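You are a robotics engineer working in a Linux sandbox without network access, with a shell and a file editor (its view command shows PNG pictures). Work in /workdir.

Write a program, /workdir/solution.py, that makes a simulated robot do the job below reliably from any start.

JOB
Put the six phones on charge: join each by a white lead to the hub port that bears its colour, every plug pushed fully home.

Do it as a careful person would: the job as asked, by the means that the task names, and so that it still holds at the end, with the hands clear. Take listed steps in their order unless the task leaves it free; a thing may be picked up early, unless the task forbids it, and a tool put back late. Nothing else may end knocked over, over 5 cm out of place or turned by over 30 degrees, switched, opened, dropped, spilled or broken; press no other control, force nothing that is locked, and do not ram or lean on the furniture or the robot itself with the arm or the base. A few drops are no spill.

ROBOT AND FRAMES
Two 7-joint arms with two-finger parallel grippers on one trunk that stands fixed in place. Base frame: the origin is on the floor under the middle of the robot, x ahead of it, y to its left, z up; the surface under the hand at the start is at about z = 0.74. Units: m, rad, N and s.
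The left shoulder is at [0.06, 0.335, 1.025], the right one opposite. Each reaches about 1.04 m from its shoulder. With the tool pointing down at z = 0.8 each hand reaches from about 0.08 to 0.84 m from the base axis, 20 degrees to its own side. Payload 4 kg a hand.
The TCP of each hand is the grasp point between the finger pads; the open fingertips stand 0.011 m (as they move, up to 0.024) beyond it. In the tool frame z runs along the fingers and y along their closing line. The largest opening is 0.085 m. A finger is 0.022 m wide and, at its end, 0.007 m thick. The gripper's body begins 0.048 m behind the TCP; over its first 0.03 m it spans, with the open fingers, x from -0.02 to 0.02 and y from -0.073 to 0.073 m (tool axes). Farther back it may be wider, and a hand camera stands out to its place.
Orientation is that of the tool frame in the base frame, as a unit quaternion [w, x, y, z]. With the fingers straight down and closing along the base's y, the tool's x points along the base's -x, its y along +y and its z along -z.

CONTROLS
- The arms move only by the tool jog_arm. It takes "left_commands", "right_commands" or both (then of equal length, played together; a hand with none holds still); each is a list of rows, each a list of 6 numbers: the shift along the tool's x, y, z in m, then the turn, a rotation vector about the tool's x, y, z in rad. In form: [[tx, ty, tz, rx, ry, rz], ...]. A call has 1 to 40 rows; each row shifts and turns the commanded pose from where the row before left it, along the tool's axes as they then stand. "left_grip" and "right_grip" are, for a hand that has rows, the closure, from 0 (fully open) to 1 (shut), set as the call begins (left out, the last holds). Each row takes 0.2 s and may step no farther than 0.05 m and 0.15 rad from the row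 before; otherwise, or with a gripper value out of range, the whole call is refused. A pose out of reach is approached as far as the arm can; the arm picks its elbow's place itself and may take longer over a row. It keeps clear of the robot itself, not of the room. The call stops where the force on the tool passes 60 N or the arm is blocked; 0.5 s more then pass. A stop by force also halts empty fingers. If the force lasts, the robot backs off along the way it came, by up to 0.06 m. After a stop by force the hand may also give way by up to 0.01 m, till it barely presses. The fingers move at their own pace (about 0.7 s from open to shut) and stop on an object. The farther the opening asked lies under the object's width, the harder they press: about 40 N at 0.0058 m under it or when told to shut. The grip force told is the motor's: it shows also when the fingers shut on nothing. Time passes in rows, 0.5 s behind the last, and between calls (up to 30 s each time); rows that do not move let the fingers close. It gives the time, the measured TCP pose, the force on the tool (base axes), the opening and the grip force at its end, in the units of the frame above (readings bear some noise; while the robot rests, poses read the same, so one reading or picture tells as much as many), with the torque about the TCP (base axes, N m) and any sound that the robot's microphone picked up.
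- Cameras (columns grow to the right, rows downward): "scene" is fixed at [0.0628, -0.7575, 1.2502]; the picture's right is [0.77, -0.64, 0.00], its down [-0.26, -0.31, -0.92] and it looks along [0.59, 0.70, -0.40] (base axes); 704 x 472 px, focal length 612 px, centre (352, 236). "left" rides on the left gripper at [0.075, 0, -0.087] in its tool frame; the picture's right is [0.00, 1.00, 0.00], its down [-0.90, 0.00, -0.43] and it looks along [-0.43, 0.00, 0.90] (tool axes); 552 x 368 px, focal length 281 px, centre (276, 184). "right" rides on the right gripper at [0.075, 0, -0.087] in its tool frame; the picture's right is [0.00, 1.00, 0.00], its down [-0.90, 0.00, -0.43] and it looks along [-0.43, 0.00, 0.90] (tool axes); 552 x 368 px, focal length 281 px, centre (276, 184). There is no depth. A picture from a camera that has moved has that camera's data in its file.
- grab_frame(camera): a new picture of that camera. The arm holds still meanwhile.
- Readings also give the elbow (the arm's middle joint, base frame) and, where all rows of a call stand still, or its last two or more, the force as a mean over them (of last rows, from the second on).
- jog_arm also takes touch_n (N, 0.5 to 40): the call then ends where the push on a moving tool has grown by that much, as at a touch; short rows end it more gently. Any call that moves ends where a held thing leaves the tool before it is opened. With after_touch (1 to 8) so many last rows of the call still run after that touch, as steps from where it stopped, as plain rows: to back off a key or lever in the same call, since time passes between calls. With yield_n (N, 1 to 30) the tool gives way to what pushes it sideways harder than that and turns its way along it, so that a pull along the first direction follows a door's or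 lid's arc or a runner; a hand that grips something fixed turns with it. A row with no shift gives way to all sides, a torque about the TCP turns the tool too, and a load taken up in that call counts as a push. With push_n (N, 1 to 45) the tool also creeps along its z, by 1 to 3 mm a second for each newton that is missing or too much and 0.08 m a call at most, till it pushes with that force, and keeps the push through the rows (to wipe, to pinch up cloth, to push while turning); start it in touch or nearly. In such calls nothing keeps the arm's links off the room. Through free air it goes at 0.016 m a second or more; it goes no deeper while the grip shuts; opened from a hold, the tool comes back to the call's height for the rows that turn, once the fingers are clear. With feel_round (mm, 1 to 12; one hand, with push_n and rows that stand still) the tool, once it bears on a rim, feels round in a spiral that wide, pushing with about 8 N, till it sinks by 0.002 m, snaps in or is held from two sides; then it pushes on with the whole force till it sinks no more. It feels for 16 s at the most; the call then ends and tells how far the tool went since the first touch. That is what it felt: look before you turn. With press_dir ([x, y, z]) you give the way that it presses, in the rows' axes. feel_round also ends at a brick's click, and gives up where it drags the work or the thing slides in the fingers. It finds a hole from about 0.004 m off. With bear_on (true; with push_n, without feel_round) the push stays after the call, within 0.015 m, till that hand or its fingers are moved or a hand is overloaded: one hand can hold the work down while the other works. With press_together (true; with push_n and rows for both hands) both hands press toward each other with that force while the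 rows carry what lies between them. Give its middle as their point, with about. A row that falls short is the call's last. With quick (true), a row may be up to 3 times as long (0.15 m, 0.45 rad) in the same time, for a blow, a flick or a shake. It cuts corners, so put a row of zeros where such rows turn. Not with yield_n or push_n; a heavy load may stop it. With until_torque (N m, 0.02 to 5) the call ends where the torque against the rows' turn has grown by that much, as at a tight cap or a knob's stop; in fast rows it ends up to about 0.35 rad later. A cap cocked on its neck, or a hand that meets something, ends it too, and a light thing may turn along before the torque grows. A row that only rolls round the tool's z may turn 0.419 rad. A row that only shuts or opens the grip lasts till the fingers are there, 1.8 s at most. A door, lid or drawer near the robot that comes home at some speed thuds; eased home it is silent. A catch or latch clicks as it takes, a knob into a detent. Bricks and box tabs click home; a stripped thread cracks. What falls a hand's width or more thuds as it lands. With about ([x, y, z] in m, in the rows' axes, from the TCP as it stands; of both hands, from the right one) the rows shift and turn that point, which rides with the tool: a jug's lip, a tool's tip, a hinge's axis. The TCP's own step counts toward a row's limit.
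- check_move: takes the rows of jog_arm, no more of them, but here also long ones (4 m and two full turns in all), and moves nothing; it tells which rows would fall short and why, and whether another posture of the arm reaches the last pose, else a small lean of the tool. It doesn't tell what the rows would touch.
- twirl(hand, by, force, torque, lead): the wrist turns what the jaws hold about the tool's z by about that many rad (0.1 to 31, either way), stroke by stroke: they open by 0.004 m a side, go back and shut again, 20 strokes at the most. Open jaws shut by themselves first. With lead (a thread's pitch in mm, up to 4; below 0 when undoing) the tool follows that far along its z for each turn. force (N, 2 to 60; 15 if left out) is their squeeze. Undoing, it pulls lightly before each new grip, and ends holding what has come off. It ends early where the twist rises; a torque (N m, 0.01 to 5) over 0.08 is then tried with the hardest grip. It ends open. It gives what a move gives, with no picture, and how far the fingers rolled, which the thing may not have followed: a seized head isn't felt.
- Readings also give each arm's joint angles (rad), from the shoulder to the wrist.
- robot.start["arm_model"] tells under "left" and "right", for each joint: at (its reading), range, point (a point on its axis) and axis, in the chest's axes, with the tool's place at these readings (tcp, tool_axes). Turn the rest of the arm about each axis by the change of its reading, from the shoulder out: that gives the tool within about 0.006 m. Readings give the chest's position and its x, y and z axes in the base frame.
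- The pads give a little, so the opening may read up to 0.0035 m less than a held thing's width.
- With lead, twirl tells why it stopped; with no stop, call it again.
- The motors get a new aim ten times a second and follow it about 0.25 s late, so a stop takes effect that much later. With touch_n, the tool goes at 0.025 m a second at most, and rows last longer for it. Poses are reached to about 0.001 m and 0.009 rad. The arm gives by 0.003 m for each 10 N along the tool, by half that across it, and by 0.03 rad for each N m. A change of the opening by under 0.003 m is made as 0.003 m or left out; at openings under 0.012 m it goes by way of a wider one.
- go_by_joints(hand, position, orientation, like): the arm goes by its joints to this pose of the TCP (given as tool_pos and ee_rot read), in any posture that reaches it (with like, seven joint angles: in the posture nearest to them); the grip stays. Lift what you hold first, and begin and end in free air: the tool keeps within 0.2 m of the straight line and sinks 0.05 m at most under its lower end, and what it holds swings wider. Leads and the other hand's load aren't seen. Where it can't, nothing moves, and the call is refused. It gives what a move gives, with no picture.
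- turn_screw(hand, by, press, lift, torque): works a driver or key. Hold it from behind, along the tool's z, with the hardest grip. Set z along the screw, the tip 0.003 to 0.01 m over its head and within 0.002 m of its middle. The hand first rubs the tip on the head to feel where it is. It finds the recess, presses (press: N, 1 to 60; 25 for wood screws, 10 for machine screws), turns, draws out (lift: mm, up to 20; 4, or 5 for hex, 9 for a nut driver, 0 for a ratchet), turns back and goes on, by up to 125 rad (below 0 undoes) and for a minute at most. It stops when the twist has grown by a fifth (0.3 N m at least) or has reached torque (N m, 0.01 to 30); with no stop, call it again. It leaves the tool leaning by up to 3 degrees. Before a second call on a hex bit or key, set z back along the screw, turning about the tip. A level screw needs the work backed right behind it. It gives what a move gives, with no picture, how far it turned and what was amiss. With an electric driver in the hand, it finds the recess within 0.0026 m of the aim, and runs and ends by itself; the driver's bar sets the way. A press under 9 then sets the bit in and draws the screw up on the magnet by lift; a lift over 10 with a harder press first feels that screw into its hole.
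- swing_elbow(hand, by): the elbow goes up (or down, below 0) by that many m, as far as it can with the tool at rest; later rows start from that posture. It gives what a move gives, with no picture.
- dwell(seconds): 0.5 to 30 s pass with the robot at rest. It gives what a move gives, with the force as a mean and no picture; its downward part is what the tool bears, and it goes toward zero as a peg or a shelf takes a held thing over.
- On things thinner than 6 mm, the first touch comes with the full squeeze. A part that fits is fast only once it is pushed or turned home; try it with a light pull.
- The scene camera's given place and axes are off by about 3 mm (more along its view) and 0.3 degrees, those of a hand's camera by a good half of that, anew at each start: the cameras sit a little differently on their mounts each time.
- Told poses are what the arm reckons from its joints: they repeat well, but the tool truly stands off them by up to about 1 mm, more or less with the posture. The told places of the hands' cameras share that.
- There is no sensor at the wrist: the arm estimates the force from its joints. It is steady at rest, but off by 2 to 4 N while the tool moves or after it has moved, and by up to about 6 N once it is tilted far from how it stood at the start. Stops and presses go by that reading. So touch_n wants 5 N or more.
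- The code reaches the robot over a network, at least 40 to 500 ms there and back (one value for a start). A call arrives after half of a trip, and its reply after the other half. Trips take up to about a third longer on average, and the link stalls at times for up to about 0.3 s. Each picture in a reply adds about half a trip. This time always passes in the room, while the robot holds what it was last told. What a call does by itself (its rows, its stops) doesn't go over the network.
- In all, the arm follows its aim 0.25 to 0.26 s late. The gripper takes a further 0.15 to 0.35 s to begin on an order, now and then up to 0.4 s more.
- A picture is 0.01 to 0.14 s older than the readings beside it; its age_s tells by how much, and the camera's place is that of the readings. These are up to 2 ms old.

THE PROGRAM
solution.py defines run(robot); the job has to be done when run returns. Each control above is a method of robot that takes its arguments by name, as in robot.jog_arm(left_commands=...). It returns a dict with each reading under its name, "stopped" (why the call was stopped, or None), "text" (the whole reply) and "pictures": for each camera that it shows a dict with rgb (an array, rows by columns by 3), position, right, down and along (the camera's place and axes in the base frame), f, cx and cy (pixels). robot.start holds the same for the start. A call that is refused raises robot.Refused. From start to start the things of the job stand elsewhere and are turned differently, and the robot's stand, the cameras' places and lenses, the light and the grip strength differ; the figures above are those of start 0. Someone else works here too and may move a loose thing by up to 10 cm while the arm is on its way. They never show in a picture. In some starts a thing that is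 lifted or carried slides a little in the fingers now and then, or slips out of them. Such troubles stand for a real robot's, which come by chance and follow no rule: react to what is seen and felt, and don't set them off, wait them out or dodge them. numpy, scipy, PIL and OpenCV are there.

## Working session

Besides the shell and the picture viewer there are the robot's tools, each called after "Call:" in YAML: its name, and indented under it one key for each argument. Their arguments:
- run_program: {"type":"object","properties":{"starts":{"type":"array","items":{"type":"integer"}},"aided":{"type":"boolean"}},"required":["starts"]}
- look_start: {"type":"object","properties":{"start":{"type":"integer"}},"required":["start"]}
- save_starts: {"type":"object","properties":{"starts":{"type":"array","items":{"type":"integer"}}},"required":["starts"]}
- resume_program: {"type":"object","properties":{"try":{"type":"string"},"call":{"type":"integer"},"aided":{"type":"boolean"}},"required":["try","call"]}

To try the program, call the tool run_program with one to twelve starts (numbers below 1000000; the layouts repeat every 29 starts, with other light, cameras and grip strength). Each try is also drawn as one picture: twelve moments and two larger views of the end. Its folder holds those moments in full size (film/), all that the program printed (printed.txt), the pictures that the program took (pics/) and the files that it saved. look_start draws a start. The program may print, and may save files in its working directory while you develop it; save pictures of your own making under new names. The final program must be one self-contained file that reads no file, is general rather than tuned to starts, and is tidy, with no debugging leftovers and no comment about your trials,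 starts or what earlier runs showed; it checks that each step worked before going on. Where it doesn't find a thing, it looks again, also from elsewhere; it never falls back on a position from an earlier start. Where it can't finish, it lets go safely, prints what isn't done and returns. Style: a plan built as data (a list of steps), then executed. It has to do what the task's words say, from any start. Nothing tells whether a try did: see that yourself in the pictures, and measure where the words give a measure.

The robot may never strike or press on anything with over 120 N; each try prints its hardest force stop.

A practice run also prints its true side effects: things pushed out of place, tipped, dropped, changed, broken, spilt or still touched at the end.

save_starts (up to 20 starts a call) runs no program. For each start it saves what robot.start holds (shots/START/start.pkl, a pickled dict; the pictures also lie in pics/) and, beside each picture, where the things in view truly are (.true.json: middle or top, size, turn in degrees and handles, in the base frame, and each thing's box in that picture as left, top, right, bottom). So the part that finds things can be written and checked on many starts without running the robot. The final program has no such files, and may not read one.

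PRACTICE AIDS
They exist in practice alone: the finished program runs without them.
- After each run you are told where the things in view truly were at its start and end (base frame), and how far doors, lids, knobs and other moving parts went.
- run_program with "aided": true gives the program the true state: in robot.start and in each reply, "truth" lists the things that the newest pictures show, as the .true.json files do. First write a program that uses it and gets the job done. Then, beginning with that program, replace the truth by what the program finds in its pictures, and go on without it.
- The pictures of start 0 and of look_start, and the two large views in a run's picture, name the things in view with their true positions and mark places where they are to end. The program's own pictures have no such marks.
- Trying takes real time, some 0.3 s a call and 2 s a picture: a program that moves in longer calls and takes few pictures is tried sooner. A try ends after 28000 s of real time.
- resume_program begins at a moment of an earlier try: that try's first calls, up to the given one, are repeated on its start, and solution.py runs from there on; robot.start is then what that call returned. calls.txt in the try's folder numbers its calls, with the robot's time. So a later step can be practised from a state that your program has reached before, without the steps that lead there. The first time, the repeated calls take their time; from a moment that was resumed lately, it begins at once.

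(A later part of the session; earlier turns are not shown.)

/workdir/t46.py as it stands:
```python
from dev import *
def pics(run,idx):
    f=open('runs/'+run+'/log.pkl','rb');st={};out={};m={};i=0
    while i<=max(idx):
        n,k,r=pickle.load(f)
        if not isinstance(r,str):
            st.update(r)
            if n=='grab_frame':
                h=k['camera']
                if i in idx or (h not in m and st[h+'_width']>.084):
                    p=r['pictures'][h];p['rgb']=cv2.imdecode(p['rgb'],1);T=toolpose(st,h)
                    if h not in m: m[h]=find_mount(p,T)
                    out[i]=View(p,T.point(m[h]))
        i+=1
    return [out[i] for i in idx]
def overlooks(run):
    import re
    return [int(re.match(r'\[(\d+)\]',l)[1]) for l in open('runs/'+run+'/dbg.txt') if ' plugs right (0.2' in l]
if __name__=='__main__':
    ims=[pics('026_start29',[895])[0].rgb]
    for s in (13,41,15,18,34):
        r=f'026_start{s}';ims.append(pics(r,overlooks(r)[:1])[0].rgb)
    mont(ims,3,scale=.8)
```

Call:
run_program:
  starts: [21,22,23,24,25,26,27,28,14,29,32,34]
  aided: true

```text
start 21: the program ran to its end; ended at 2206 s after 976 calls; force stops 0; side effects: none; picture: runs/029_start21/film.png
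truly, at the start (base frame, m): white charging lead middle [0.389, 0.441, 0.74]; large lead plug middle [0.507, 0.39, 0.744], turned -123.0 degrees; small lead plug middle [0.484, 0.355, 0.743], turned -123.0 degrees; white charging lead middle [0.509, 0.318, 0.742]; large lead plug middle [0.639, 0.298, 0.744], turned -122.0 degrees; small lead plug middle [0.616, 0.262, 0.743], turned -122.0 degrees; white charging lead middle [0.53, 0.194, 0.742]; large lead plug middle [0.656, 0.218, 0.744], turned -89.0 degrees; small lead plug middle [0.657, 0.176, 0.743], turned -89.0 degrees; white charging lead middle [0.513, -0.21, 0.742]; large lead plug middle [0.637, -0.209, 0.744], turned -91.0 degrees; small lead plug middle [0.636, -0.251, 0.743], turned -91.0 degrees; white charging lead middle [0.465, -0.347, 0.743]; large lead plug middle [0.546, -0.249, 0.744], turned -47.0 degrees; small lead plug middle [0.56, -0.264, 0.744], turned -41.0 degrees; white charging lead middle [0.554, -0.338, 0.742]
truly, at the end (base frame, m): white charging lead middle [0.539, 0.114, 0.846]; small lead plug middle [0.562, 0.088, 0.929], turned -87.0 degrees; white charging lead middle [0.507, 0.105, 0.876]; large lead plug middle [0.422, 0.063, 0.793], turned -90.0 degrees; small lead plug middle [0.5, 0.088, 0.907], turned -89.0 degrees; white charging lead middle [0.528, 0.061, 0.892]; large lead plug middle [0.422, 0.021, 0.793], turned -90.0 degrees; small lead plug middle [0.562, 0.0, 0.929], turned -87.0 degrees; white charging lead middle [0.534, -0.019, 0.909]; large lead plug middle [0.422, -0.063, 0.793], turned -91.0 degrees; small lead plug middle [0.562, -0.088, 0.929], turned -87.0 degrees; white charging lead middle [0.522, -0.052, 0.9]; large lead plug middle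 [0.423, -0.105, 0.793], turned -90.0 degrees; small lead plug middle [0.5, -0.088, 0.907], turned -87.0 degrees; white charging lead middle [0.52, 0.035, 0.9]; large lead plug middle [0.422, -0.021, 0.793], turned -91.0 degrees
port 1: hold both plugs tip first: the plug slipped out of the right hand
All six phones are on charge.
2205.3

start 22: the program ran to its end; ended at 2110 s after 1046 calls; force stops 0; side effects: none; picture: runs/029_start22/film.png
truly, at the start (base frame, m): white charging lead middle [0.517, 0.238, 0.742]; large lead plug middle [0.648, 0.246, 0.744], turned -96.0 degrees; small lead plug middle [0.637, 0.202, 0.743], turned -92.0 degrees; white charging lead middle [0.456, 0.208, 0.744]; large lead plug middle [0.565, 0.279, 0.745], turned -66.0 degrees; small lead plug middle [0.577, 0.241, 0.744], turned -71.0 degrees; white charging lead middle [0.582, 0.051, 0.813]; large lead plug middle [0.647, 0.065, 0.744], turned -91.0 degrees; small lead plug middle [0.646, 0.023, 0.744], turned -91.0 degrees; white charging lead middle [0.4, -0.327, 0.742]; large lead plug middle [0.495, -0.241, 0.745], turned -58.0 degrees; small lead plug middle [0.518, -0.277, 0.743], turned -58.0 degrees; white charging lead middle [0.472, -0.24, 0.742]; large lead plug middle [0.6, -0.221, 0.744], turned -92.0 degrees; small lead plug middle [0.597, -0.263, 0.743], turned -93.0 degrees; white charging lead middle [0.341, -0.441, 0.742]
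truly, at the end (base frame, m): white charging lead middle [0.503, 0.048, 0.833]; large lead plug middle [0.422, 0.013, 0.793], turned -91.0 degrees; small lead plug middle [0.5, 0.038, 0.907], turned -88.0 degrees; white charging lead middle [0.541, 0.063, 0.848]; large lead plug middle [0.422, 0.055, 0.793], turned -92.0 degrees; small lead plug middle [0.561, 0.038, 0.929], turned -87.0 degrees; white charging lead middle [0.527, 0.013, 0.894]; large lead plug middle [0.422, -0.029, 0.793], turned -91.0 degrees; small lead plug middle [0.561, -0.05, 0.929], turned -87.0 degrees; white charging lead middle [0.521, -0.104, 0.908]; large lead plug middle [0.422, -0.155, 0.793], turned -90.0 degrees; small lead plug middle [0.5, -0.138, 0.907], turned -89.0 degrees; white charging lead middle [0.52, -0.015, 0.899]; large lead plug middle [0.422, -0.071, 0.793], turned -91.0 degrees; small lead plug middle [0.5, -0.05, 0.907], turned -87.0 degrees; white charging lead middle [0.546, -0.094, 0.905]
port 1: pick a lead up: the fingers could not get round the plug
port 1: take its other plug: the plug slipped out of the left hand
port 2: pick a lead up: the fingers could not get round the plug
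port 3: plug it into the phone: the plug slipped out of the left hand
All six phones are on charge.
2110.1

start 23: the program ran to its end; ended at 1549 s after 850 calls; force stops 0; side effects: none; picture: runs/029_start23/film.png
truly, at the start (base frame, m): white charging lead middle [0.61, 0.259, 0.742]; large lead plug middle [0.732, 0.299, 0.744], turned -81.0 degrees; small lead plug middle [0.738, 0.258, 0.743], turned -81.0 degrees; white charging lead middle [0.429, 0.193, 0.744]; large lead plug middle [0.541, 0.256, 0.745], turned -71.0 degrees; small lead plug middle [0.554, 0.217, 0.744], turned -66.0 degrees; white charging lead middle [0.454, 0.218, 0.743]; large lead plug middle [0.572, 0.165, 0.744], turned -124.0 degrees; small lead plug middle [0.543, 0.127, 0.744], turned -122.0 degrees; white charging lead middle [0.628, -0.289, 0.743]; large lead plug middle [0.754, -0.312, 0.744], turned -112.0 degrees; small lead plug middle [0.738, -0.351, 0.743], turned -112.0 degrees; white charging lead middle [0.499, -0.315, 0.742]; large lead plug middle [0.627, -0.312, 0.744], turned -98.0 degrees; small lead plug middle [0.621, -0.353, 0.743], turned -98.0 degrees; white charging lead middle [0.567, -0.482, 0.742]
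truly, at the end (base frame, m): white charging lead middle [0.64, 0.065, 0.845]; large lead plug middle [0.522, 0.055, 0.793], turned -91.0 degrees; small lead plug middle [0.662, 0.038, 0.929], turned -87.0 degrees; white charging lead middle [0.603, 0.073, 0.842]; large lead plug middle [0.522, 0.013, 0.793], turned -91.0 degrees; small lead plug middle [0.601, 0.038, 0.907], turned -88.0 degrees; white charging lead middle [0.626, 0.013, 0.891]; large lead plug middle [0.522, -0.029, 0.793], turned -91.0 degrees; small lead plug middle [0.662, -0.05, 0.929], turned -88.0 degrees; white charging lead middle [0.619, -0.098, 0.902]; large lead plug middle [0.522, -0.155, 0.793], turned -91.0 degrees; small lead plug middle [0.6, -0.138, 0.907], turned -89.0 degrees; white charging lead middle [0.647, -0.091, 0.904]; large lead plug middle [0.522, -0.113, 0.793], turned -91.0 degrees; small lead plug middle [0.662, -0.138, 0.929], turned -87.0 degrees; white charging lead middle [0.619, -0.014, 0.902]
All six phones are on charge.
1549.2

start 24: the program ran to its end; ended at 2385 s after 1030 calls; force stops 0; side effects: none; picture: runs/029_start24/film.png
truly, at the start (base frame, m): white charging lead middle [0.586, 0.213, 0.742]; large lead plug middle [0.671, 0.195, 0.744], turned -54.0 degrees; small lead plug middle [0.695, 0.16, 0.743], turned -54.0 degrees; white charging lead middle [0.429, 0.17, 0.742]; large lead plug middle [0.55, 0.211, 0.744], turned -81.0 degrees; small lead plug middle [0.557, 0.169, 0.743], turned -81.0 degrees; white charging lead middle [0.494, 0.102, 0.742]; large lead plug middle [0.614, 0.149, 0.744], turned -78.0 degrees; small lead plug middle [0.622, 0.107, 0.743], turned -78.0 degrees; white charging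 lead middle [0.571, -0.252, 0.746]; large lead plug middle [0.667, -0.182, 0.744], turned -116.0 degrees; small lead plug middle [0.649, -0.22, 0.743], turned -116.0 degrees; white charging lead middle [0.547, -0.423, 0.742]; large lead plug middle [0.649, -0.345, 0.744], turned -62.0 degrees; small lead plug middle [0.668, -0.382, 0.743], turned -62.0 degrees; white charging lead middle [0.478, -0.404, 0.744]
truly, at the end (base frame, m): white charging lead middle [0.488, -0.051, 0.865]; large lead plug middle [0.422, 0.005, 0.793], turned 90.0 degrees; small lead plug middle [0.562, -0.012, 0.929], turned -87.0 degrees; white charging lead middle [0.512, 0.021, 0.847]; large lead plug middle [0.422, -0.037, 0.793], turned -90.0 degrees; small lead plug middle [0.5, -0.012, 0.907], turned -87.0 degrees; white charging lead middle [0.53, -0.036, 0.893]; large lead plug middle [0.422, -0.079, 0.793], turned -90.0 degrees; small lead plug middle [0.562, -0.1, 0.929], turned -87.0 degrees; white charging lead middle [0.45, -0.172, 0.839]; large lead plug middle [0.422, -0.205, 0.793], turned -90.0 degrees; small lead plug middle [0.5, -0.188, 0.907], turned 91.0 degrees; white charging lead middle [0.543, -0.146, 0.925]; large lead plug middle [0.422, -0.163, 0.793], turned -91.0 degrees; small lead plug middle [0.562, -0.188, 0.929], turned -88.0 degrees; white charging lead middle [0.515, -0.064, 0.9]
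port 6: pick a lead up: the fingers could not get round the plug
port 6: pick a lead up: the fingers could not get round the plug
port 6: hold both plugs tip first: go_by_joints was refused: it found no way there; nothing moved
All six phones are on charge.
2384.6

start 25: the simulator could not run this start; take another

start 26: the program ran to its end; ended at 2253 s after 1067 calls; force stops 0; side effects: none; picture: runs/029_start26/film.png
truly, at the start (base frame, m): white charging lead middle [0.445, 0.363, 0.742]; large lead plug middle [0.564, 0.411, 0.744], turned -77.0 degrees; small lead plug middle [0.573, 0.37, 0.743], turned -77.0 degrees; white charging lead middle [0.527, 0.195, 0.743]; large lead plug middle [0.624, 0.276, 0.744], turned -57.0 degrees; small lead plug middle [0.647, 0.241, 0.743], turned -57.0 degrees; white charging lead middle [0.561, 0.157, 0.744]; large lead plug middle [0.671, 0.142, 0.744], turned -78.0 degrees; small lead plug middle [0.679, 0.101, 0.743], turned -78.0 degrees; white charging lead middle [0.44, -0.284, 0.743]; large lead plug middle [0.54, -0.202, 0.744], turned -56.0 degrees; small lead plug middle [0.559, -0.238, 0.743], turned -61.0 degrees; white charging lead middle [0.565, -0.375, 0.743]; large lead plug middle [0.669, -0.304, 0.744], turned -63.0 degrees; small lead plug middle [0.688, -0.342, 0.743], turned -63.0 degrees; white charging lead middle [0.436, -0.364, 0.743]
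truly, at the end (base frame, m): white charging lead middle [0.536, 0.117, 0.845]; small lead plug middle [0.558, 0.088, 0.93], turned -87.0 degrees; white charging lead middle [0.503, 0.119, 0.842]; large lead plug middle [0.422, 0.063, 0.793], turned -90.0 degrees; small lead plug middle [0.502, 0.089, 0.907], turned -87.0 degrees; white charging lead middle [0.528, 0.058, 0.894]; large lead plug middle [0.422, 0.021, 0.793], turned -90.0 degrees; small lead plug middle [0.562, 0.0, 0.929], turned 91.0 degrees; white charging lead middle [0.478, -0.025, 0.886]; large lead plug middle [0.422, -0.105, 0.793], turned 90.0 degrees; small lead plug middle [0.5, -0.088, 0.907], turned 91.0 degrees; white charging lead middle [0.534, -0.023, 0.903]; large lead plug middle [0.423, -0.063, 0.793], turned -90.0 degrees; small lead plug middle [0.562, -0.088, 0.929], turned -88.0 degrees; white charging lead middle [0.508, 0.048, 0.902]; large lead plug middle [0.423, -0.021, 0.793], turned -90.0 degrees
port 4: take its other plug: the plug was not seen to hang handily
port 4: take its other plug: the plug was not seen to hang handily
All six phones are on charge.
2253.3

start 27: the program ran to its end; ended at 1462 s after 843 calls; force stops 0; side effects: none; picture: runs/029_start27/film.png
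truly, at the start (base frame, m): white charging lead middle [0.635, 0.278, 0.742]; large lead plug middle [0.756, 0.235, 0.744], turned -119.0 degrees; small lead plug middle [0.735, 0.198, 0.743], turned -119.0 degrees; white charging lead middle [0.496, 0.215, 0.742]; large lead plug middle [0.623, 0.232, 0.744], turned -91.0 degrees; small lead plug middle [0.622, 0.191, 0.743], turned -91.0 degrees; white charging lead middle [0.595, 0.077, 0.742]; large lead plug middle [0.709, 0.111, 0.744], turned -64.0 degrees; small lead plug middle [0.726, 0.073, 0.743], turned -64.0 degrees; white charging lead middle [0.56, -0.299, 0.742]; large lead plug middle [0.688, -0.294, 0.744], turned -97.0 degrees; small lead plug middle [0.683, -0.336, 0.743], turned -97.0 degrees; white charging lead middle [0.473, -0.387, 0.742]; large lead plug middle [0.601, -0.4, 0.744], turned -105.0 degrees; small lead plug middle [0.589, -0.438, 0.744], turned -104.0 degrees; white charging lead middle [0.574, -0.496, 0.742]
truly, at the end (base frame, m): white charging lead middle [0.638, 0.017, 0.845]; large lead plug middle [0.522, 0.005, 0.793], turned -91.0 degrees; small lead plug middle [0.662, -0.012, 0.929], turned -87.0 degrees; white charging lead middle [0.622, 0.021, 0.851]; large lead plug middle [0.522, -0.037, 0.793], turned -90.0 degrees; small lead plug middle [0.6, -0.011, 0.907], turned -87.0 degrees; white charging lead middle [0.626, -0.023, 0.878]; large lead plug middle [0.522, -0.079, 0.793], turned -90.0 degrees; small lead plug middle [0.662, -0.1, 0.929], turned -88.0 degrees; white charging lead middle [0.62, -0.15, 0.909]; large lead plug middle [0.523, -0.205, 0.793], turned -91.0 degrees; small lead plug middle [0.6, -0.188, 0.907], turned -87.0 degrees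; white charging lead middle [0.647, -0.138, 0.906]; large lead plug middle [0.523, -0.163, 0.793], turned -90.0 degrees; small lead plug middle [0.662, -0.188, 0.929], turned -87.0 degrees; white charging lead middle [0.617, -0.06, 0.902]
All six phones are on charge.
1461.9

start 28: the program ran to its end; ended at 2040 s after 954 calls; force stops 0; side effects: none; picture: runs/029_start28/film.png
truly, at the start (base frame, m): white charging lead middle [0.303, 0.174, 0.742]; large lead plug middle [0.428, 0.204, 0.744], turned -86.0 degrees; small lead plug middle [0.431, 0.162, 0.743], turned -86.0 degrees; white charging lead middle [0.43, 0.291, 0.742]; large lead plug middle [0.55, 0.245, 0.744], turned -121.0 degrees; small lead plug middle [0.528, 0.209, 0.743], turned -121.0 degrees; white charging lead middle [0.438, 0.112, 0.742]; large lead plug middle [0.566, 0.119, 0.744], turned -96.0 degrees; small lead plug middle [0.562, 0.078, 0.743], turned -96.0 degrees; white charging lead middle [0.365, -0.32, 0.742]; large lead plug middle [0.492, -0.305, 0.744], turned -93.0 degrees; small lead plug middle [0.49, -0.347, 0.743], turned -93.0 degrees; white charging lead middle [0.505, -0.428, 0.742]; large lead plug middle [0.611, -0.371, 0.744], turned -56.0 degrees; small lead plug middle [0.635, -0.406, 0.743], turned -56.0 degrees; white charging lead middle [0.395, -0.539, 0.741]
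truly, at the end (base frame, m): white charging lead middle [0.477, 0.012, 0.858]; large lead plug middle [0.372, -0.037, 0.793], turned -91.0 degrees; small lead plug middle [0.45, -0.011, 0.907], turned -87.0 degrees; white charging lead middle [0.491, 0.012, 0.85]; large lead plug middle [0.372, 0.005, 0.793], turned -91.0 degrees; small lead plug middle [0.511, -0.012, 0.93], turned -87.0 degrees; white charging lead middle [0.48, -0.033, 0.897]; large lead plug middle [0.373, -0.079, 0.793], turned -90.0 degrees; small lead plug middle [0.512, -0.1, 0.93], turned -87.0 degrees; white charging lead middle [0.456, -0.146, 0.9]; large lead plug middle [0.373, -0.205, 0.793], turned -90.0 degrees; small lead plug middle [0.45, -0.188, 0.907], turned -89.0 degrees; white charging lead middle [0.485, -0.12, 0.91]; large lead plug middle [0.373, -0.163, 0.793], turned -90.0 degrees; small lead plug middle [0.512, -0.188, 0.929], turned -87.0 degrees; white charging lead middle [0.468, -0.067, 0.899]
All six phones are on charge.
2040.2

start 14: the program ran to its end; ended at 2064 s after 762 calls; force stops 0; side effects: charge lead is still touched; picture: runs/029_start14/film.png
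truly, at the start (base frame, m): white charging lead middle [0.571, 0.194, 0.744]; large lead plug middle [0.665, 0.19, 0.744], turned -54.0 degrees; small lead plug middle [0.69, 0.157, 0.743], turned -54.0 degrees; white charging lead middle [0.474, 0.222, 0.742]; large lead plug middle [0.601, 0.239, 0.744], turned -91.0 degrees; small lead plug middle [0.6, 0.198, 0.743], turned -92.0 degrees; white charging lead middle [0.447, 0.179, 0.743]; large lead plug middle [0.579, 0.138, 0.744], turned -109.0 degrees; small lead plug middle [0.541, 0.118, 0.743], turned -103.0 degrees; white charging lead middle [0.499, -0.368, 0.743]; large lead plug middle [0.625, -0.352, 0.744], turned -95.0 degrees; small lead plug middle [0.621, -0.394, 0.743], turned -95.0 degrees; white charging lead middle [0.376, -0.337, 0.742]; large lead plug middle [0.491, -0.393, 0.744], turned -125.0 degrees; small lead plug middle [0.467, -0.427, 0.743], turned -125.0 degrees; white charging lead middle [0.549, -0.447, 0.742]
truly, at the end (base frame, m): white charging lead middle [0.232, 0.063, 0.734]; large lead plug middle [0.305, -0.002, 0.747], turned -10.0 degrees; small lead plug middle [0.322, 0.133, 0.749], turned 48.0 degrees; white charging lead middle [0.528, 0.007, 0.861]; large lead plug middle [0.422, -0.037, 0.793], turned -90.0 degrees; small lead plug middle [0.5, -0.012, 0.907], turned -87.0 degrees; white charging lead middle [0.532, -0.037, 0.897]; large lead plug middle [0.423, -0.079, 0.793], turned -90.0 degrees; small lead plug middle [0.562, -0.1, 0.929], turned -88.0 degrees; white charging lead middle [0.499, -0.368, 0.743]; large lead plug middle [0.625, -0.352, 0.744], turned -95.0 degrees; small lead plug middle [0.621, -0.394, 0.743], turned -95.0 degrees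; white charging lead middle [0.376, -0.337, 0.742]; large lead plug middle [0.491, -0.393, 0.744], turned -125.0 degrees; small lead plug middle [0.467, -0.427, 0.743], turned -125.0 degrees; white charging lead middle [0.549, -0.447, 0.742]
port 1: take its other plug: no safe way to [0.316 0.104 0.854]
port 1: hold both plugs tip first: no safe way to [0.322 0.105 0.856]
port 1: hold both plugs tip first: no safe way to [0.322 0.063 0.856]
port 1: hold both plugs tip first: no safe way to [0.317 0.021 0.856]
port 1: hold both plugs tip first: no safe way to [0.317 0.141 0.855]
port 1: hold both plugs tip first: no safe way to [0.316 0.101 0.857]
port 1: hold both plugs tip first: no safe way to [0.317 0.06  0.855]
port 1: hold both plugs tip first: no safe way to [0.315 0.018 0.855]
port 1: hold both plugs tip first: no safe way to [0.315 0.141 0.854]
port 1: hold both plugs tip first: no safe way to [0.32  0.098 0.854]
Not done: port 1: hold both plugs tip first. Phones that are not on charge: purple, yellow, green, blue.

start 29: the program ran to its end; ended at 2113 s after 1038 calls; force stops 0; side effects: none; picture: runs/029_start29/film.png
truly, at the start (base frame, m): white charging lead middle [0.623, 0.325, 0.742]; large lead plug middle [0.748, 0.356, 0.744], turned -85.0 degrees; small lead plug middle [0.751, 0.314, 0.743], turned -85.0 degrees; white charging lead middle [0.611, 0.237, 0.742]; large lead plug middle [0.735, 0.205, 0.744], turned -114.0 degrees; small lead plug middle [0.718, 0.167, 0.743], turned -114.0 degrees; white charging lead middle [0.465, 0.127, 0.742]; large lead plug middle [0.585, 0.161, 0.744], turned -75.0 degrees; small lead plug middle [0.596, 0.12, 0.743], turned -75.0 degrees; white charging lead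 middle [0.64, -0.23, 0.744]; large lead plug middle [0.744, -0.152, 0.744], turned -89.0 degrees; small lead plug middle [0.744, -0.194, 0.743], turned -89.0 degrees; white charging lead middle [0.658, -0.397, 0.745]; large lead plug middle [0.784, -0.367, 0.744], turned -94.0 degrees; small lead plug middle [0.781, -0.409, 0.743], turned -94.0 degrees; white charging lead middle [0.585, -0.422, 0.742]
truly, at the end (base frame, m): white charging lead middle [0.639, 0.065, 0.846]; large lead plug middle [0.522, 0.055, 0.793], turned -90.0 degrees; small lead plug middle [0.659, 0.038, 0.929], turned -87.0 degrees; white charging lead middle [0.626, 0.064, 0.856]; large lead plug middle [0.522, 0.013, 0.793], turned -90.0 degrees; small lead plug middle [0.6, 0.038, 0.907], turned -87.0 degrees; white charging lead middle [0.629, 0.021, 0.899]; large lead plug middle [0.522, -0.029, 0.793], turned -90.0 degrees; small lead plug middle [0.662, -0.05, 0.929], turned -88.0 degrees; white charging lead middle [0.644, -0.238, 0.745]; large lead plug middle [0.748, -0.168, 0.744], turned -98.0 degrees; small lead plug middle [0.749, -0.198, 0.744], turned -89.0 degrees; white charging lead middle [0.618, -0.016, 0.9]; large lead plug middle [0.522, -0.071, 0.793], turned -90.0 degrees; small lead plug middle [0.6, -0.05, 0.907], turned -90.0 degrees; white charging lead middle [0.645, -0.087, 0.921]
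port 2: hold both plugs tip first: the fingers missed the hanging plug
port 6: pick a lead up: the fingers could not get round the plug
port 6: pick a lead up: the fingers could not get round the plug
Not done: port 6: pick a lead up. Phones that are not on charge: blue.

start 32: the program ran to its end; ended at 1934 s after 931 calls; force stops 0; side effects: none; picture: runs/029_start32/film.png
truly, at the start (base frame, m): white charging lead middle [0.386, 0.468, 0.742]; large lead plug middle [0.514, 0.468, 0.744], turned -100.0 degrees; small lead plug middle [0.507, 0.426, 0.743], turned -100.0 degrees; white charging lead middle [0.517, 0.362, 0.743]; large lead plug middle [0.641, 0.4, 0.744], turned -83.0 degrees; small lead plug middle [0.644, 0.361, 0.743], turned -85.0 degrees; white charging lead middle [0.498, 0.339, 0.744]; large lead plug middle [0.62, 0.298, 0.744], turned -120.0 degrees; small lead plug middle [0.6, 0.261, 0.743], turned -118.0 degrees; white charging lead middle [0.589, -0.059, 0.796]; large lead plug middle [0.675, -0.033, 0.744], turned -89.0 degrees; small lead plug middle [0.675, -0.075, 0.744], turned -89.0 degrees; white charging lead middle [0.521, -0.154, 0.742]; large lead plug middle [0.649, -0.157, 0.744], turned -101.0 degrees; small lead plug middle [0.641, -0.198, 0.743], turned -101.0 degrees; white charging lead middle [0.444, -0.242, 0.742]
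truly, at the end (base frame, m): white charging lead middle [0.541, 0.163, 0.845]; large lead plug middle [0.422, 0.155, 0.793], turned -90.0 degrees; small lead plug middle [0.562, 0.138, 0.929], turned -87.0 degrees; white charging lead middle [0.503, 0.167, 0.843]; large lead plug middle [0.422, 0.113, 0.793], turned -90.0 degrees; small lead plug middle [0.5, 0.138, 0.907], turned -88.0 degrees; white charging lead middle [0.529, 0.113, 0.893]; large lead plug middle [0.422, 0.071, 0.793], turned -91.0 degrees; small lead plug middle [0.562, 0.05, 0.929], turned -87.0 degrees; white charging lead middle [0.5, 0.009, 0.904]; large lead plug middle [0.422, -0.055, 0.793], turned -91.0 degrees; small lead plug middle [0.5, -0.038, 0.907], turned -89.0 degrees; white charging lead middle [0.535, 0.028, 0.907]; large lead plug middle [0.422, -0.013, 0.793], turned -90.0 degrees; small lead plug middle [0.562, -0.038, 0.93], turned -87.0 degrees; white charging lead middle [0.52, 0.083, 0.899]
port 6: hold both plugs tip first: the hands are in each other's way
port 6: hold both plugs tip first: the plug slipped out of the right hand
All six phones are on charge.
1933.5

start 34: the program ran to its end; ended at 3469 s after 1402 calls; force stops 0; side effects: none; picture: runs/029_start34/film.png
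truly, at the start (base frame, m): white charging lead middle [0.505, 0.361, 0.742]; large lead plug middle [0.621, 0.407, 0.744], turned -70.0 degrees; small lead plug middle [0.635, 0.367, 0.743], turned -70.0 degrees; white charging lead middle [0.3, 0.276, 0.742]; large lead plug middle [0.422, 0.316, 0.744], turned -81.0 degrees; small lead plug middle [0.428, 0.274, 0.743], turned -81.0 degrees; white charging lead middle [0.537, 0.157, 0.742]; large lead plug middle [0.59, 0.1, 0.744], turned -78.0 degrees; small lead plug middle [0.599, 0.059, 0.743], turned -78.0 degrees; white charging lead middle [0.459, -0.195, 0.742]; large lead plug middle [0.59, -0.184, 0.744], turned -117.0 degrees; small lead plug middle [0.57, -0.221, 0.743], turned -117.0 degrees; white charging lead middle [0.311, -0.192, 0.743]; large lead plug middle [0.441, -0.171, 0.744], turned -101.0 degrees; small lead plug middle [0.432, -0.212, 0.743], turned -101.0 degrees; white charging lead middle [0.513, -0.281, 0.742]
truly, at the end (base frame, m): white charging lead middle [0.49, 0.116, 0.842]; small lead plug middle [0.512, 0.088, 0.929], turned -87.0 degrees; white charging lead middle [0.453, 0.112, 0.842]; small lead plug middle [0.45, 0.088, 0.907], turned -87.0 degrees; white charging lead middle [0.346, 0.112, 0.765]; large lead plug middle [0.269, 0.08, 0.744], turned -117.0 degrees; small lead plug middle [0.294, -0.011, 0.752], turned -84.0 degrees; white charging lead middle [0.468, 0.036, 0.899]; large lead plug middle [0.372, -0.021, 0.793], turned -90.0 degrees; small lead plug middle [0.45, 0.0, 0.907], turned -90.0 degrees; white charging lead middle [0.495, -0.04, 0.915]; large lead plug middle [0.372, -0.063, 0.793], turned -90.0 degrees; small lead plug middle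 [0.512, -0.088, 0.929], turned -87.0 degrees; white charging lead middle [0.481, 0.064, 0.905]; large lead plug middle [0.372, 0.021, 0.793], turned -90.0 degrees; small lead plug middle [0.512, 0.0, 0.929], turned -87.0 degrees
port 3: pick a lead up: there is no room to draw the plug free
port 6: pick a lead up: the left arm has no safe way to [0.521 0.241 0.9  ]
port 6: take its other plug: the left arm has no safe way to [0.521 0.241 0.9  ]
port 6: take its other plug: the left arm has no safe way to [0.521 0.241 0.9  ]
port 6: take its other plug: the plug was not seen to hang handily
port 6: take its other plug: the plug was not seen to hang handily
port 6: take its other plug: the plug was not seen to hang handily
port 6: take its other plug: the plug was not seen to hang handily
port 6: take its other plug: the plug was not seen to hang handily
port 6: take its other plug: the plug was not seen to hang handily
port 6: take its other plug: the plug was not seen to hang handily
port 6: take its other plug: the plug was not seen to hang handily
Not done: port 6: take its other plug. Phones that are not on charge: blue.
```

```bash
cd /workdir && grep -n -v "push \|^\[[0-9]*\]     " runs/029_start14/dbg.txt | cut -c1-230 | awk 'NR>=60' | head -90
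```

```text
129:[412] > port 3: plug it into the hub 977.9
132:[427]    hole [ 0.  -0.5  2.7]
133:[429]    touch [0.2 0.1 1.8] [ 0.2  0.5 -0.3] True
135:[432]    aim [0.7 0.3 0. ] 0.27
140:[438]    heard snap jog_arm 1032.3
143:[444] > see which plug was heard to come out 1042.0
144:[451] > port 1: turn to it 1061.3
145:[451] > port 1: take back a lead that is left half done 1061.3
146:[462]    heard pop jog_arm 1095.7
147:[463] > port 1: take its other plug 1097.0
148:[485]    hang right [32.  0. 35.] ypr [-57.  58.  22.]
150:[485]    presenting anew -57 -25 [0.032 0.    0.035]
151:[492]    hang right [ 0.  2. -1.] ypr [-24.  59.  22.]
156:[499] port 1: take its other plug: no safe way to [0.316 0.104 0.854]
157:[499] > port 1: hold both plugs tip first 1213.1
158:[511]    hang right [25.  4. 35.] ypr [-57.  63.  19.]
160:[511]    presenting anew -57 -25 [0.025 0.004 0.035]
161:[518]    hang right [ 8.  3. -1.] ypr [-23.  62.  20.]
166:[529] port 1: hold both plugs tip first: no safe way to [0.322 0.105 0.856]
167:[529] > port 1: hold both plugs tip first 1318.0
168:[542]    hang right [26.  5. 33.] ypr [-56.  65.  20.]
170:[542]    presenting anew -56 -25 [0.026 0.005 0.033]
171:[549]    hang right [ 8. -0. -0.] ypr [-26.  61.  21.]
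176:[556] port 1: hold both plugs tip first: no safe way to [0.322 0.063 0.856]
177:[556] > port 1: hold both plugs tip first 1414.8
178:[570]    hang right [24.  8. 16.] ypr [-62.  50.  17.]
180:[570]    presenting anew -62 -25 [0.024 0.008 0.016]
181:[577]    hang right [ 3. -3.  1.] ypr [-25.  51.  20.]
186:[584] port 1: hold both plugs tip first: no safe way to [0.317 0.021 0.856]
187:[584] > port 1: hold both plugs tip first 1500.6
188:[596]    hang right [24.  9. 15.] ypr [-62.  50.  18.]
190:[596]    presenting anew -62 -25 [0.024 0.009 0.015]
191:[603]    hang right [ 4. -1. -0.] ypr [-24.  48.  18.]
196:[610] port 1: hold both plugs tip first: no safe way to [0.317 0.141 0.855]
197:[610] > port 1: hold both plugs tip first 1582.9
198:[623]    hang right [24.  9. 16.] ypr [-62.  50.  18.]
200:[623]    presenting anew -62 -25 [0.024 0.009 0.016]
201:[630]    hang right [ 4. -1. -1.] ypr [-24.  50.  18.]
206:[641] port 1: hold both plugs tip first: no safe way to [0.316 0.101 0.857]
207:[641] > port 1: hold both plugs tip first 1675.5
208:[654]    hang right [27. 10. 16.] ypr [-62.  49.  18.]
210:[654]    presenting anew -62 -25 [0.027 0.01  0.016]
211:[661]    hang right [ 3. -3. -1.] ypr [-24.  49.  18.]
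216:[668] port 1: hold both plugs tip first: no safe way to [0.317 0.06  0.855]
217:[668] > port 1: hold both plugs tip first 1765.7
218:[681]    hang right [27. 10. 16.] ypr [-62.  50.  17.]
220:[681]    presenting anew -62 -25 [0.027 0.01  0.016]
221:[688]    hang right [ 1. -5. -0.] ypr [-25.  51.  19.]
226:[695] port 1: hold both plugs tip first: no safe way to [0.315 0.018 0.855]
227:[695] > port 1: hold both plugs tip first 1845.3
228:[707]    hang right [24.  9. 13.] ypr [-64.  49.  18.]
230:[707]    presenting anew -64 -25 [0.024 0.009 0.013]
231:[714]    hang right [ 1. -3. -0.] ypr [-25.  49.  19.]
236:[721] port 1: hold both plugs tip first: no safe way to [0.315 0.141 0.854]
237:[721] > port 1: hold both plugs tip first 1935.3
238:[734]    hang right [25.  9. 14.] ypr [-65.  48.  18.]
240:[734]    presenting anew -65 -10 [0.025 0.009 0.014]
241:[741]    hang right [ 3. -4. -0.] ypr [-11.  50.  21.]
246:[748] port 1: hold both plugs tip first: no safe way to [0.32  0.098 0.854]
247:[762] Not done: port 1: hold both plugs tip first. Phones that are not on charge: purple, yellow, green, blue.
```

```bash
cd /workdir && grep -v "push " runs/029_start29/dbg.txt | cut -c1-260 | tail -52
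```

```text
[834] > port 6: pick a lead up 1692.6
[838]   plugs left (0.2, 0.26)
[842]   plugs left (0.3, 0.1) l[ 0.223 -0.102] -6 0.85 0.12 c7.48; s[ 0.226 -0.148] -2 0.84 0.50 c12.49;
[846]   plugs left (0, 0.24)
[850]   plugs right (0.2, 0.26) l[ 0.225 -0.099] -2 0.92 0.14 c6.23; s[ 0.228 -0.145] 2 0.92 0.69 c4.87;
[854]   plugs right (0.3, 0.1) l[ 0.225 -0.099] -6 0.96 0.16 c6.27; s[ 0.228 -0.146] 0 0.94 0.62 c4.65;
[858]   plugs right (0, 0.24)
[865]    pinch right small 0 5.2
[867] port 6: pick a lead up: the fingers could not get round the plug
[867] > port 6: pick a lead up 1757.4
[871]   plugs left (0.2, 0.26)
[875]   plugs left (0.3, 0.1) s[ 0.225 -0.147] 0 0.87 0.53 c13.77; l[ 0.223 -0.101] -6 0.82 0.12 c7.47;
[879]   plugs left (0, 0.24)
[883]   plugs right (0.2, 0.26) s[ 0.228 -0.145] 2 0.92 0.70 c6.10; l[ 0.226 -0.098] -2 0.87 0.14 c6.24;
[887]   plugs right (0.3, 0.1) l[ 0.225 -0.099] -6 0.96 0.16 c6.27; s[ 0.228 -0.145] 2 0.96 0.60 c5.79;
[891]   plugs right (0, 0.24)
[897]    drag right small [-0.   -0.08  0.  ] 0.3
[900] > port 6: pick a lead up 1822.3
[904]   plugs left (0.2, 0.26)
[908]   plugs left (0.3, 0.1) s[ 0.227 -0.148] 0 0.86 0.45 c14.73; l[ 0.224 -0.101] -6 0.82 0.10 c7.41;
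[912]   plugs left (0, 0.24)
[916]   plugs right (0.2, 0.26) s[ 0.229 -0.146] 2 0.91 0.60 c7.00; l[ 0.225 -0.099] -2 0.88 0.20 c6.42;
[920]   plugs right (0.3, 0.1) l[ 0.225 -0.099] -4 0.95 0.17 c6.31; s[ 0.229 -0.147] 0 0.94 0.57 c6.89;
[924]   plugs right (0, 0.24)
[932]    drag right large [-0.   -0.12  0.  ] 0.2
[935] > port 6: pick a lead up 1901.5
[939]   plugs left (0.2, 0.26)
[943]   plugs left (0.3, 0.1) l[ 0.224 -0.128] -15 0.85 0.77 c9.52; s[ 0.228 -0.147] -2 0.82 1.14 c16.81;
[947]   plugs left (0, 0.24)
[951]   plugs right (0.2, 0.26) l[ 0.226 -0.127] -13 0.92 0.86 c6.95; s[ 0.229 -0.147] 2 0.89 1.54 c9.80;
[955]   plugs right (0.3, 0.1) l[ 0.226 -0.127] -13 0.95 0.86 c6.96; s[ 0.228 -0.147] 0 0.93 1.45 c9.53;
[959]   plugs right (0, 0.24)
[965]    drag right large [0.   0.04 0.  ] 0.2
[968] > port 6: pick a lead up 1966.9
[972]   plugs left (0.2, 0.26) s[0.104 0.131] -171 0.69 1.20 c13.77;
[976]   plugs left (0.3, 0.1) s[ 0.227 -0.149] -2 0.87 0.39 c14.56; l[ 0.224 -0.097] 0 0.83 0.09 c8.56;
[980]   plugs left (0, 0.24)
[984]   plugs right (0.2, 0.26) s[ 0.229 -0.147] 2 0.91 0.57 c6.89; l[ 0.226 -0.094] 2 0.89 0.23 c7.71;
[988]   plugs right (0.3, 0.1) s[ 0.229 -0.147] 2 0.96 0.49 c6.66; l[ 0.226 -0.095] 0 0.92 0.18 c7.56;
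[992]   plugs right (0, 0.24)
[999]    pinch right small 0 -0.1
[1001]    width 0.018
[1003] port 6: pick a lead up: the fingers could not get round the plug
[1003] > port 6: pick a lead up 2038.2
[1007]   plugs left (0.2, 0.26) s[0.102 0.129] -172 0.71 1.29 c14.05;
[1011]   plugs left (0.3, 0.1) s[ 0.226 -0.15 ] -2 0.87 0.35 c15.66; l[ 0.224 -0.097] -2 0.79 0.10 c13.09;
[1015]   plugs left (0, 0.24)
[1019]   plugs right (0.2, 0.26) s[ 0.228 -0.148] 0 0.93 0.59 c8.14; l[ 0.225 -0.094] 0 0.87 0.26 c7.79;
[1023]   plugs right (0.3, 0.1) s[ 0.229 -0.148] 0 0.95 0.50 c7.87; l[ 0.226 -0.095] 0 0.94 0.16 c7.49;
[1027]   plugs right (0, 0.24)
[1033]    drag right large [-0.   -0.12  0.  ] 0.0
[1038] Not done: port 6: pick a lead up. Phones that are not on charge: blue.
```

```bash
cd /workdir && grep -n "heard\|STOPPED\|^\[[0-9]*\] >" runs/029_start14/dbg.txt | cut -c1-200 | head -48; sed -n 100,128p runs/029_start14/dbg.txt | cut -c1-200; cat t55.py t56.py t43.py
```

```text
1:[0] > find the hub and the phones 0.0
2:[9] > port 1: turn to it 21.9
3:[9] > port 1: pick a lead up 21.9
6:[23] > port 1: take its other plug 59.7
12:[49] > port 1: hold both plugs tip first 130.8
21:[84] > port 1: plug it into the phone 240.9
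33:[118]    heard snap jog_arm 305.4
36:[123] > port 1: plug it into the hub 312.2
47:[151]    heard snap jog_arm 367.9
49:[156] > port 2: turn to it 377.1
50:[156] > port 2: pick a lead up 377.1
53:[172] > port 2: take its other plug 421.4
60:[195] > port 2: hold both plugs tip first 474.6
70:[236] > port 2: plug it into the phone 602.2
80:[273]    heard snap jog_arm 672.2
84:[279] > port 2: plug it into the hub 680.3
94:[304]    heard snap jog_arm 733.8
97:[310] > port 3: turn to it 744.1
98:[310] > port 3: pick a lead up 744.1
100:[318]    heard pop go_by_joints 775.9
102:[326] > port 3: take its other plug 789.4
109:[350] > port 3: hold both plugs tip first 842.1
115:[378] > port 3: plug it into the phone 917.9
127:[408]    heard snap jog_arm 972.8
129:[412] > port 3: plug it into the hub 977.9
140:[438]    heard snap jog_arm 1032.3
143:[444] > see which plug was heard to come out 1042.0
144:[451] > port 1: turn to it 1061.3
145:[451] > port 1: take back a lead that is left half done 1061.3
146:[462]    heard pop jog_arm 1095.7
147:[463] > port 1: take its other plug 1097.0
157:[499] > port 1: hold both plugs tip first 1213.1
167:[529] > port 1: hold both plugs tip first 1318.0
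177:[556] > port 1: hold both plugs tip first 1414.8
187:[584] > port 1: hold both plugs tip first 1500.6
197:[610] > port 1: hold both plugs tip first 1582.9
207:[641] > port 1: hold both plugs tip first 1675.5
217:[668] > port 1: hold both plugs tip first 1765.7
227:[695] > port 1: hold both plugs tip first 1845.3
237:[721] > port 1: hold both plugs tip first 1935.3
[318]    heard pop go_by_joints 775.9
[323]    pinch left large 0 1.5
[326] > port 3: take its other plug 789.4
[332]    REFUSED go_by_joints it found no way there; nothing moved
[344]    hang right [-5.  4.  2.] ypr [ 7. -3. -2.]
[344]     far 0.88 err [ 0.1 -0.7 -0.4] yaw 1 tilt 4/3
[346]     near 0.82 err [ 0.3 -0.6 -0.2] yaw 0 tilt 3/3
[348]     near 0.75 err [ 0.2 -0.1 -0.2] yaw 0 tilt 3/3
[350]     held 0.65 err [ 0.3 -0.4  0. ] yaw 1 tilt 3/3 moved [0.3 0.1 0.1] grip [ 0.2 -0.1 -4.5] lean 35
[350] > port 3: hold both plugs tip first 842.1
[372]    hang left [12. -1.  8.] ypr [-7.  0. -1.]
[372]     far 0.73 err [0.2 0.2 0.4] yaw 3 tilt 2/2
[374]     near 0.74 err [0.2 1.5 1.3] yaw 2 tilt 2/2
[376]     near 0.63 err [0.8 1.9 1.3] yaw 2 tilt 2/2
[378]     held 0.58 err [-1.   2.5  2.1] yaw 1 tilt 2/3 moved [-0.4 -0.6 -0.2] grip [-0.5  0.6 -3.1] lean 35
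[378] > port 3: plug it into the phone 917.9
[394]     held 0.72 err [ 0.1 -0.4 -1.1] yaw -1 tilt 0/0 moved [ 0.4 -0.   0.2] grip [ 0.  -0.1 -4.9] lean 35
[396]     held 0.71 err [ 0.3 -0.2 -0.5] yaw -1 tilt 0/1 moved [0.5 0.2 0.2] grip [-0.2 -0.2 -5.3] lean 35
[396]    hole [-0.  -0.9  0.5]
[398]    touch [1.1 0.4 0.4] [ 3.3  2.5 -2.3] True
[401]     held 0.68 err [-0.2 -0.6 -1.2] yaw -0 tilt 0/1 moved [-0.3 -0.2 -0.2] grip [-0.1 -0.1 -5. ] lean 35
[401]    aim [ 0.7 -0.2  0. ] 0.3
[403]     push [0.1 0.  0.4] [-0.  0.  3.]
[404]     push [-0.1  0.4 -0.8] [0. 0. 6.]
[405]     push [ 0.   0.5 -1.2] [-0.  0.  9.]
[406]     push [ 0.9  0.4 -2.1] [-0.  0. 13.]
[407]     push [ 1.3  0.4 -3.4] [-1.  0. 16.]
[408]    heard snap jog_arm 972.8
[408]     push [ 1.4  0.2 -6.5] [-2. -1. 19.]
from t46 import *
idx=[int(x) for x in sys.argv[2:]]
mont([v.rgb[100:310,171:381] for v in pics(sys.argv[1],idx)],4,scale=1.6,names=idx)
from dev import *
S=shots('runs/'+sys.argv[1]);idx=[int(x) for x in sys.argv[2:]]
mont([rgb for i,h,rgb,st,tr in S if i in idx],3,scale=.8,names=[i for i,*_ in S if i in idx])
from dev import *
run,a,b=sys.argv[1],int(sys.argv[2]),int(sys.argv[3])
L=load('runs/'+run,False);st={}
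for i,(n,k,r) in enumerate(L):
    if not isinstance(r,str): st.update(r)
    if a<=i<=b:
        print(i,n,{x:(np.round(y,3).tolist() if isinstance(y,list) and 'commands' not in x else y if 'commands' not in x else len(y)) for x,y in k.items() if x!='orientation'})
        if isinstance(r,str): print('   ',r);continue
        for h in('left','right'): print('    ',h[0],np.array(st[h+'_tool_pos']),np.array(st[h+'_joint angles']).round(2),st[h+'_width'],np.round(st[h+'_ft_force']))
        if 'text' in sys.argv: print(r['text'][:900])
```

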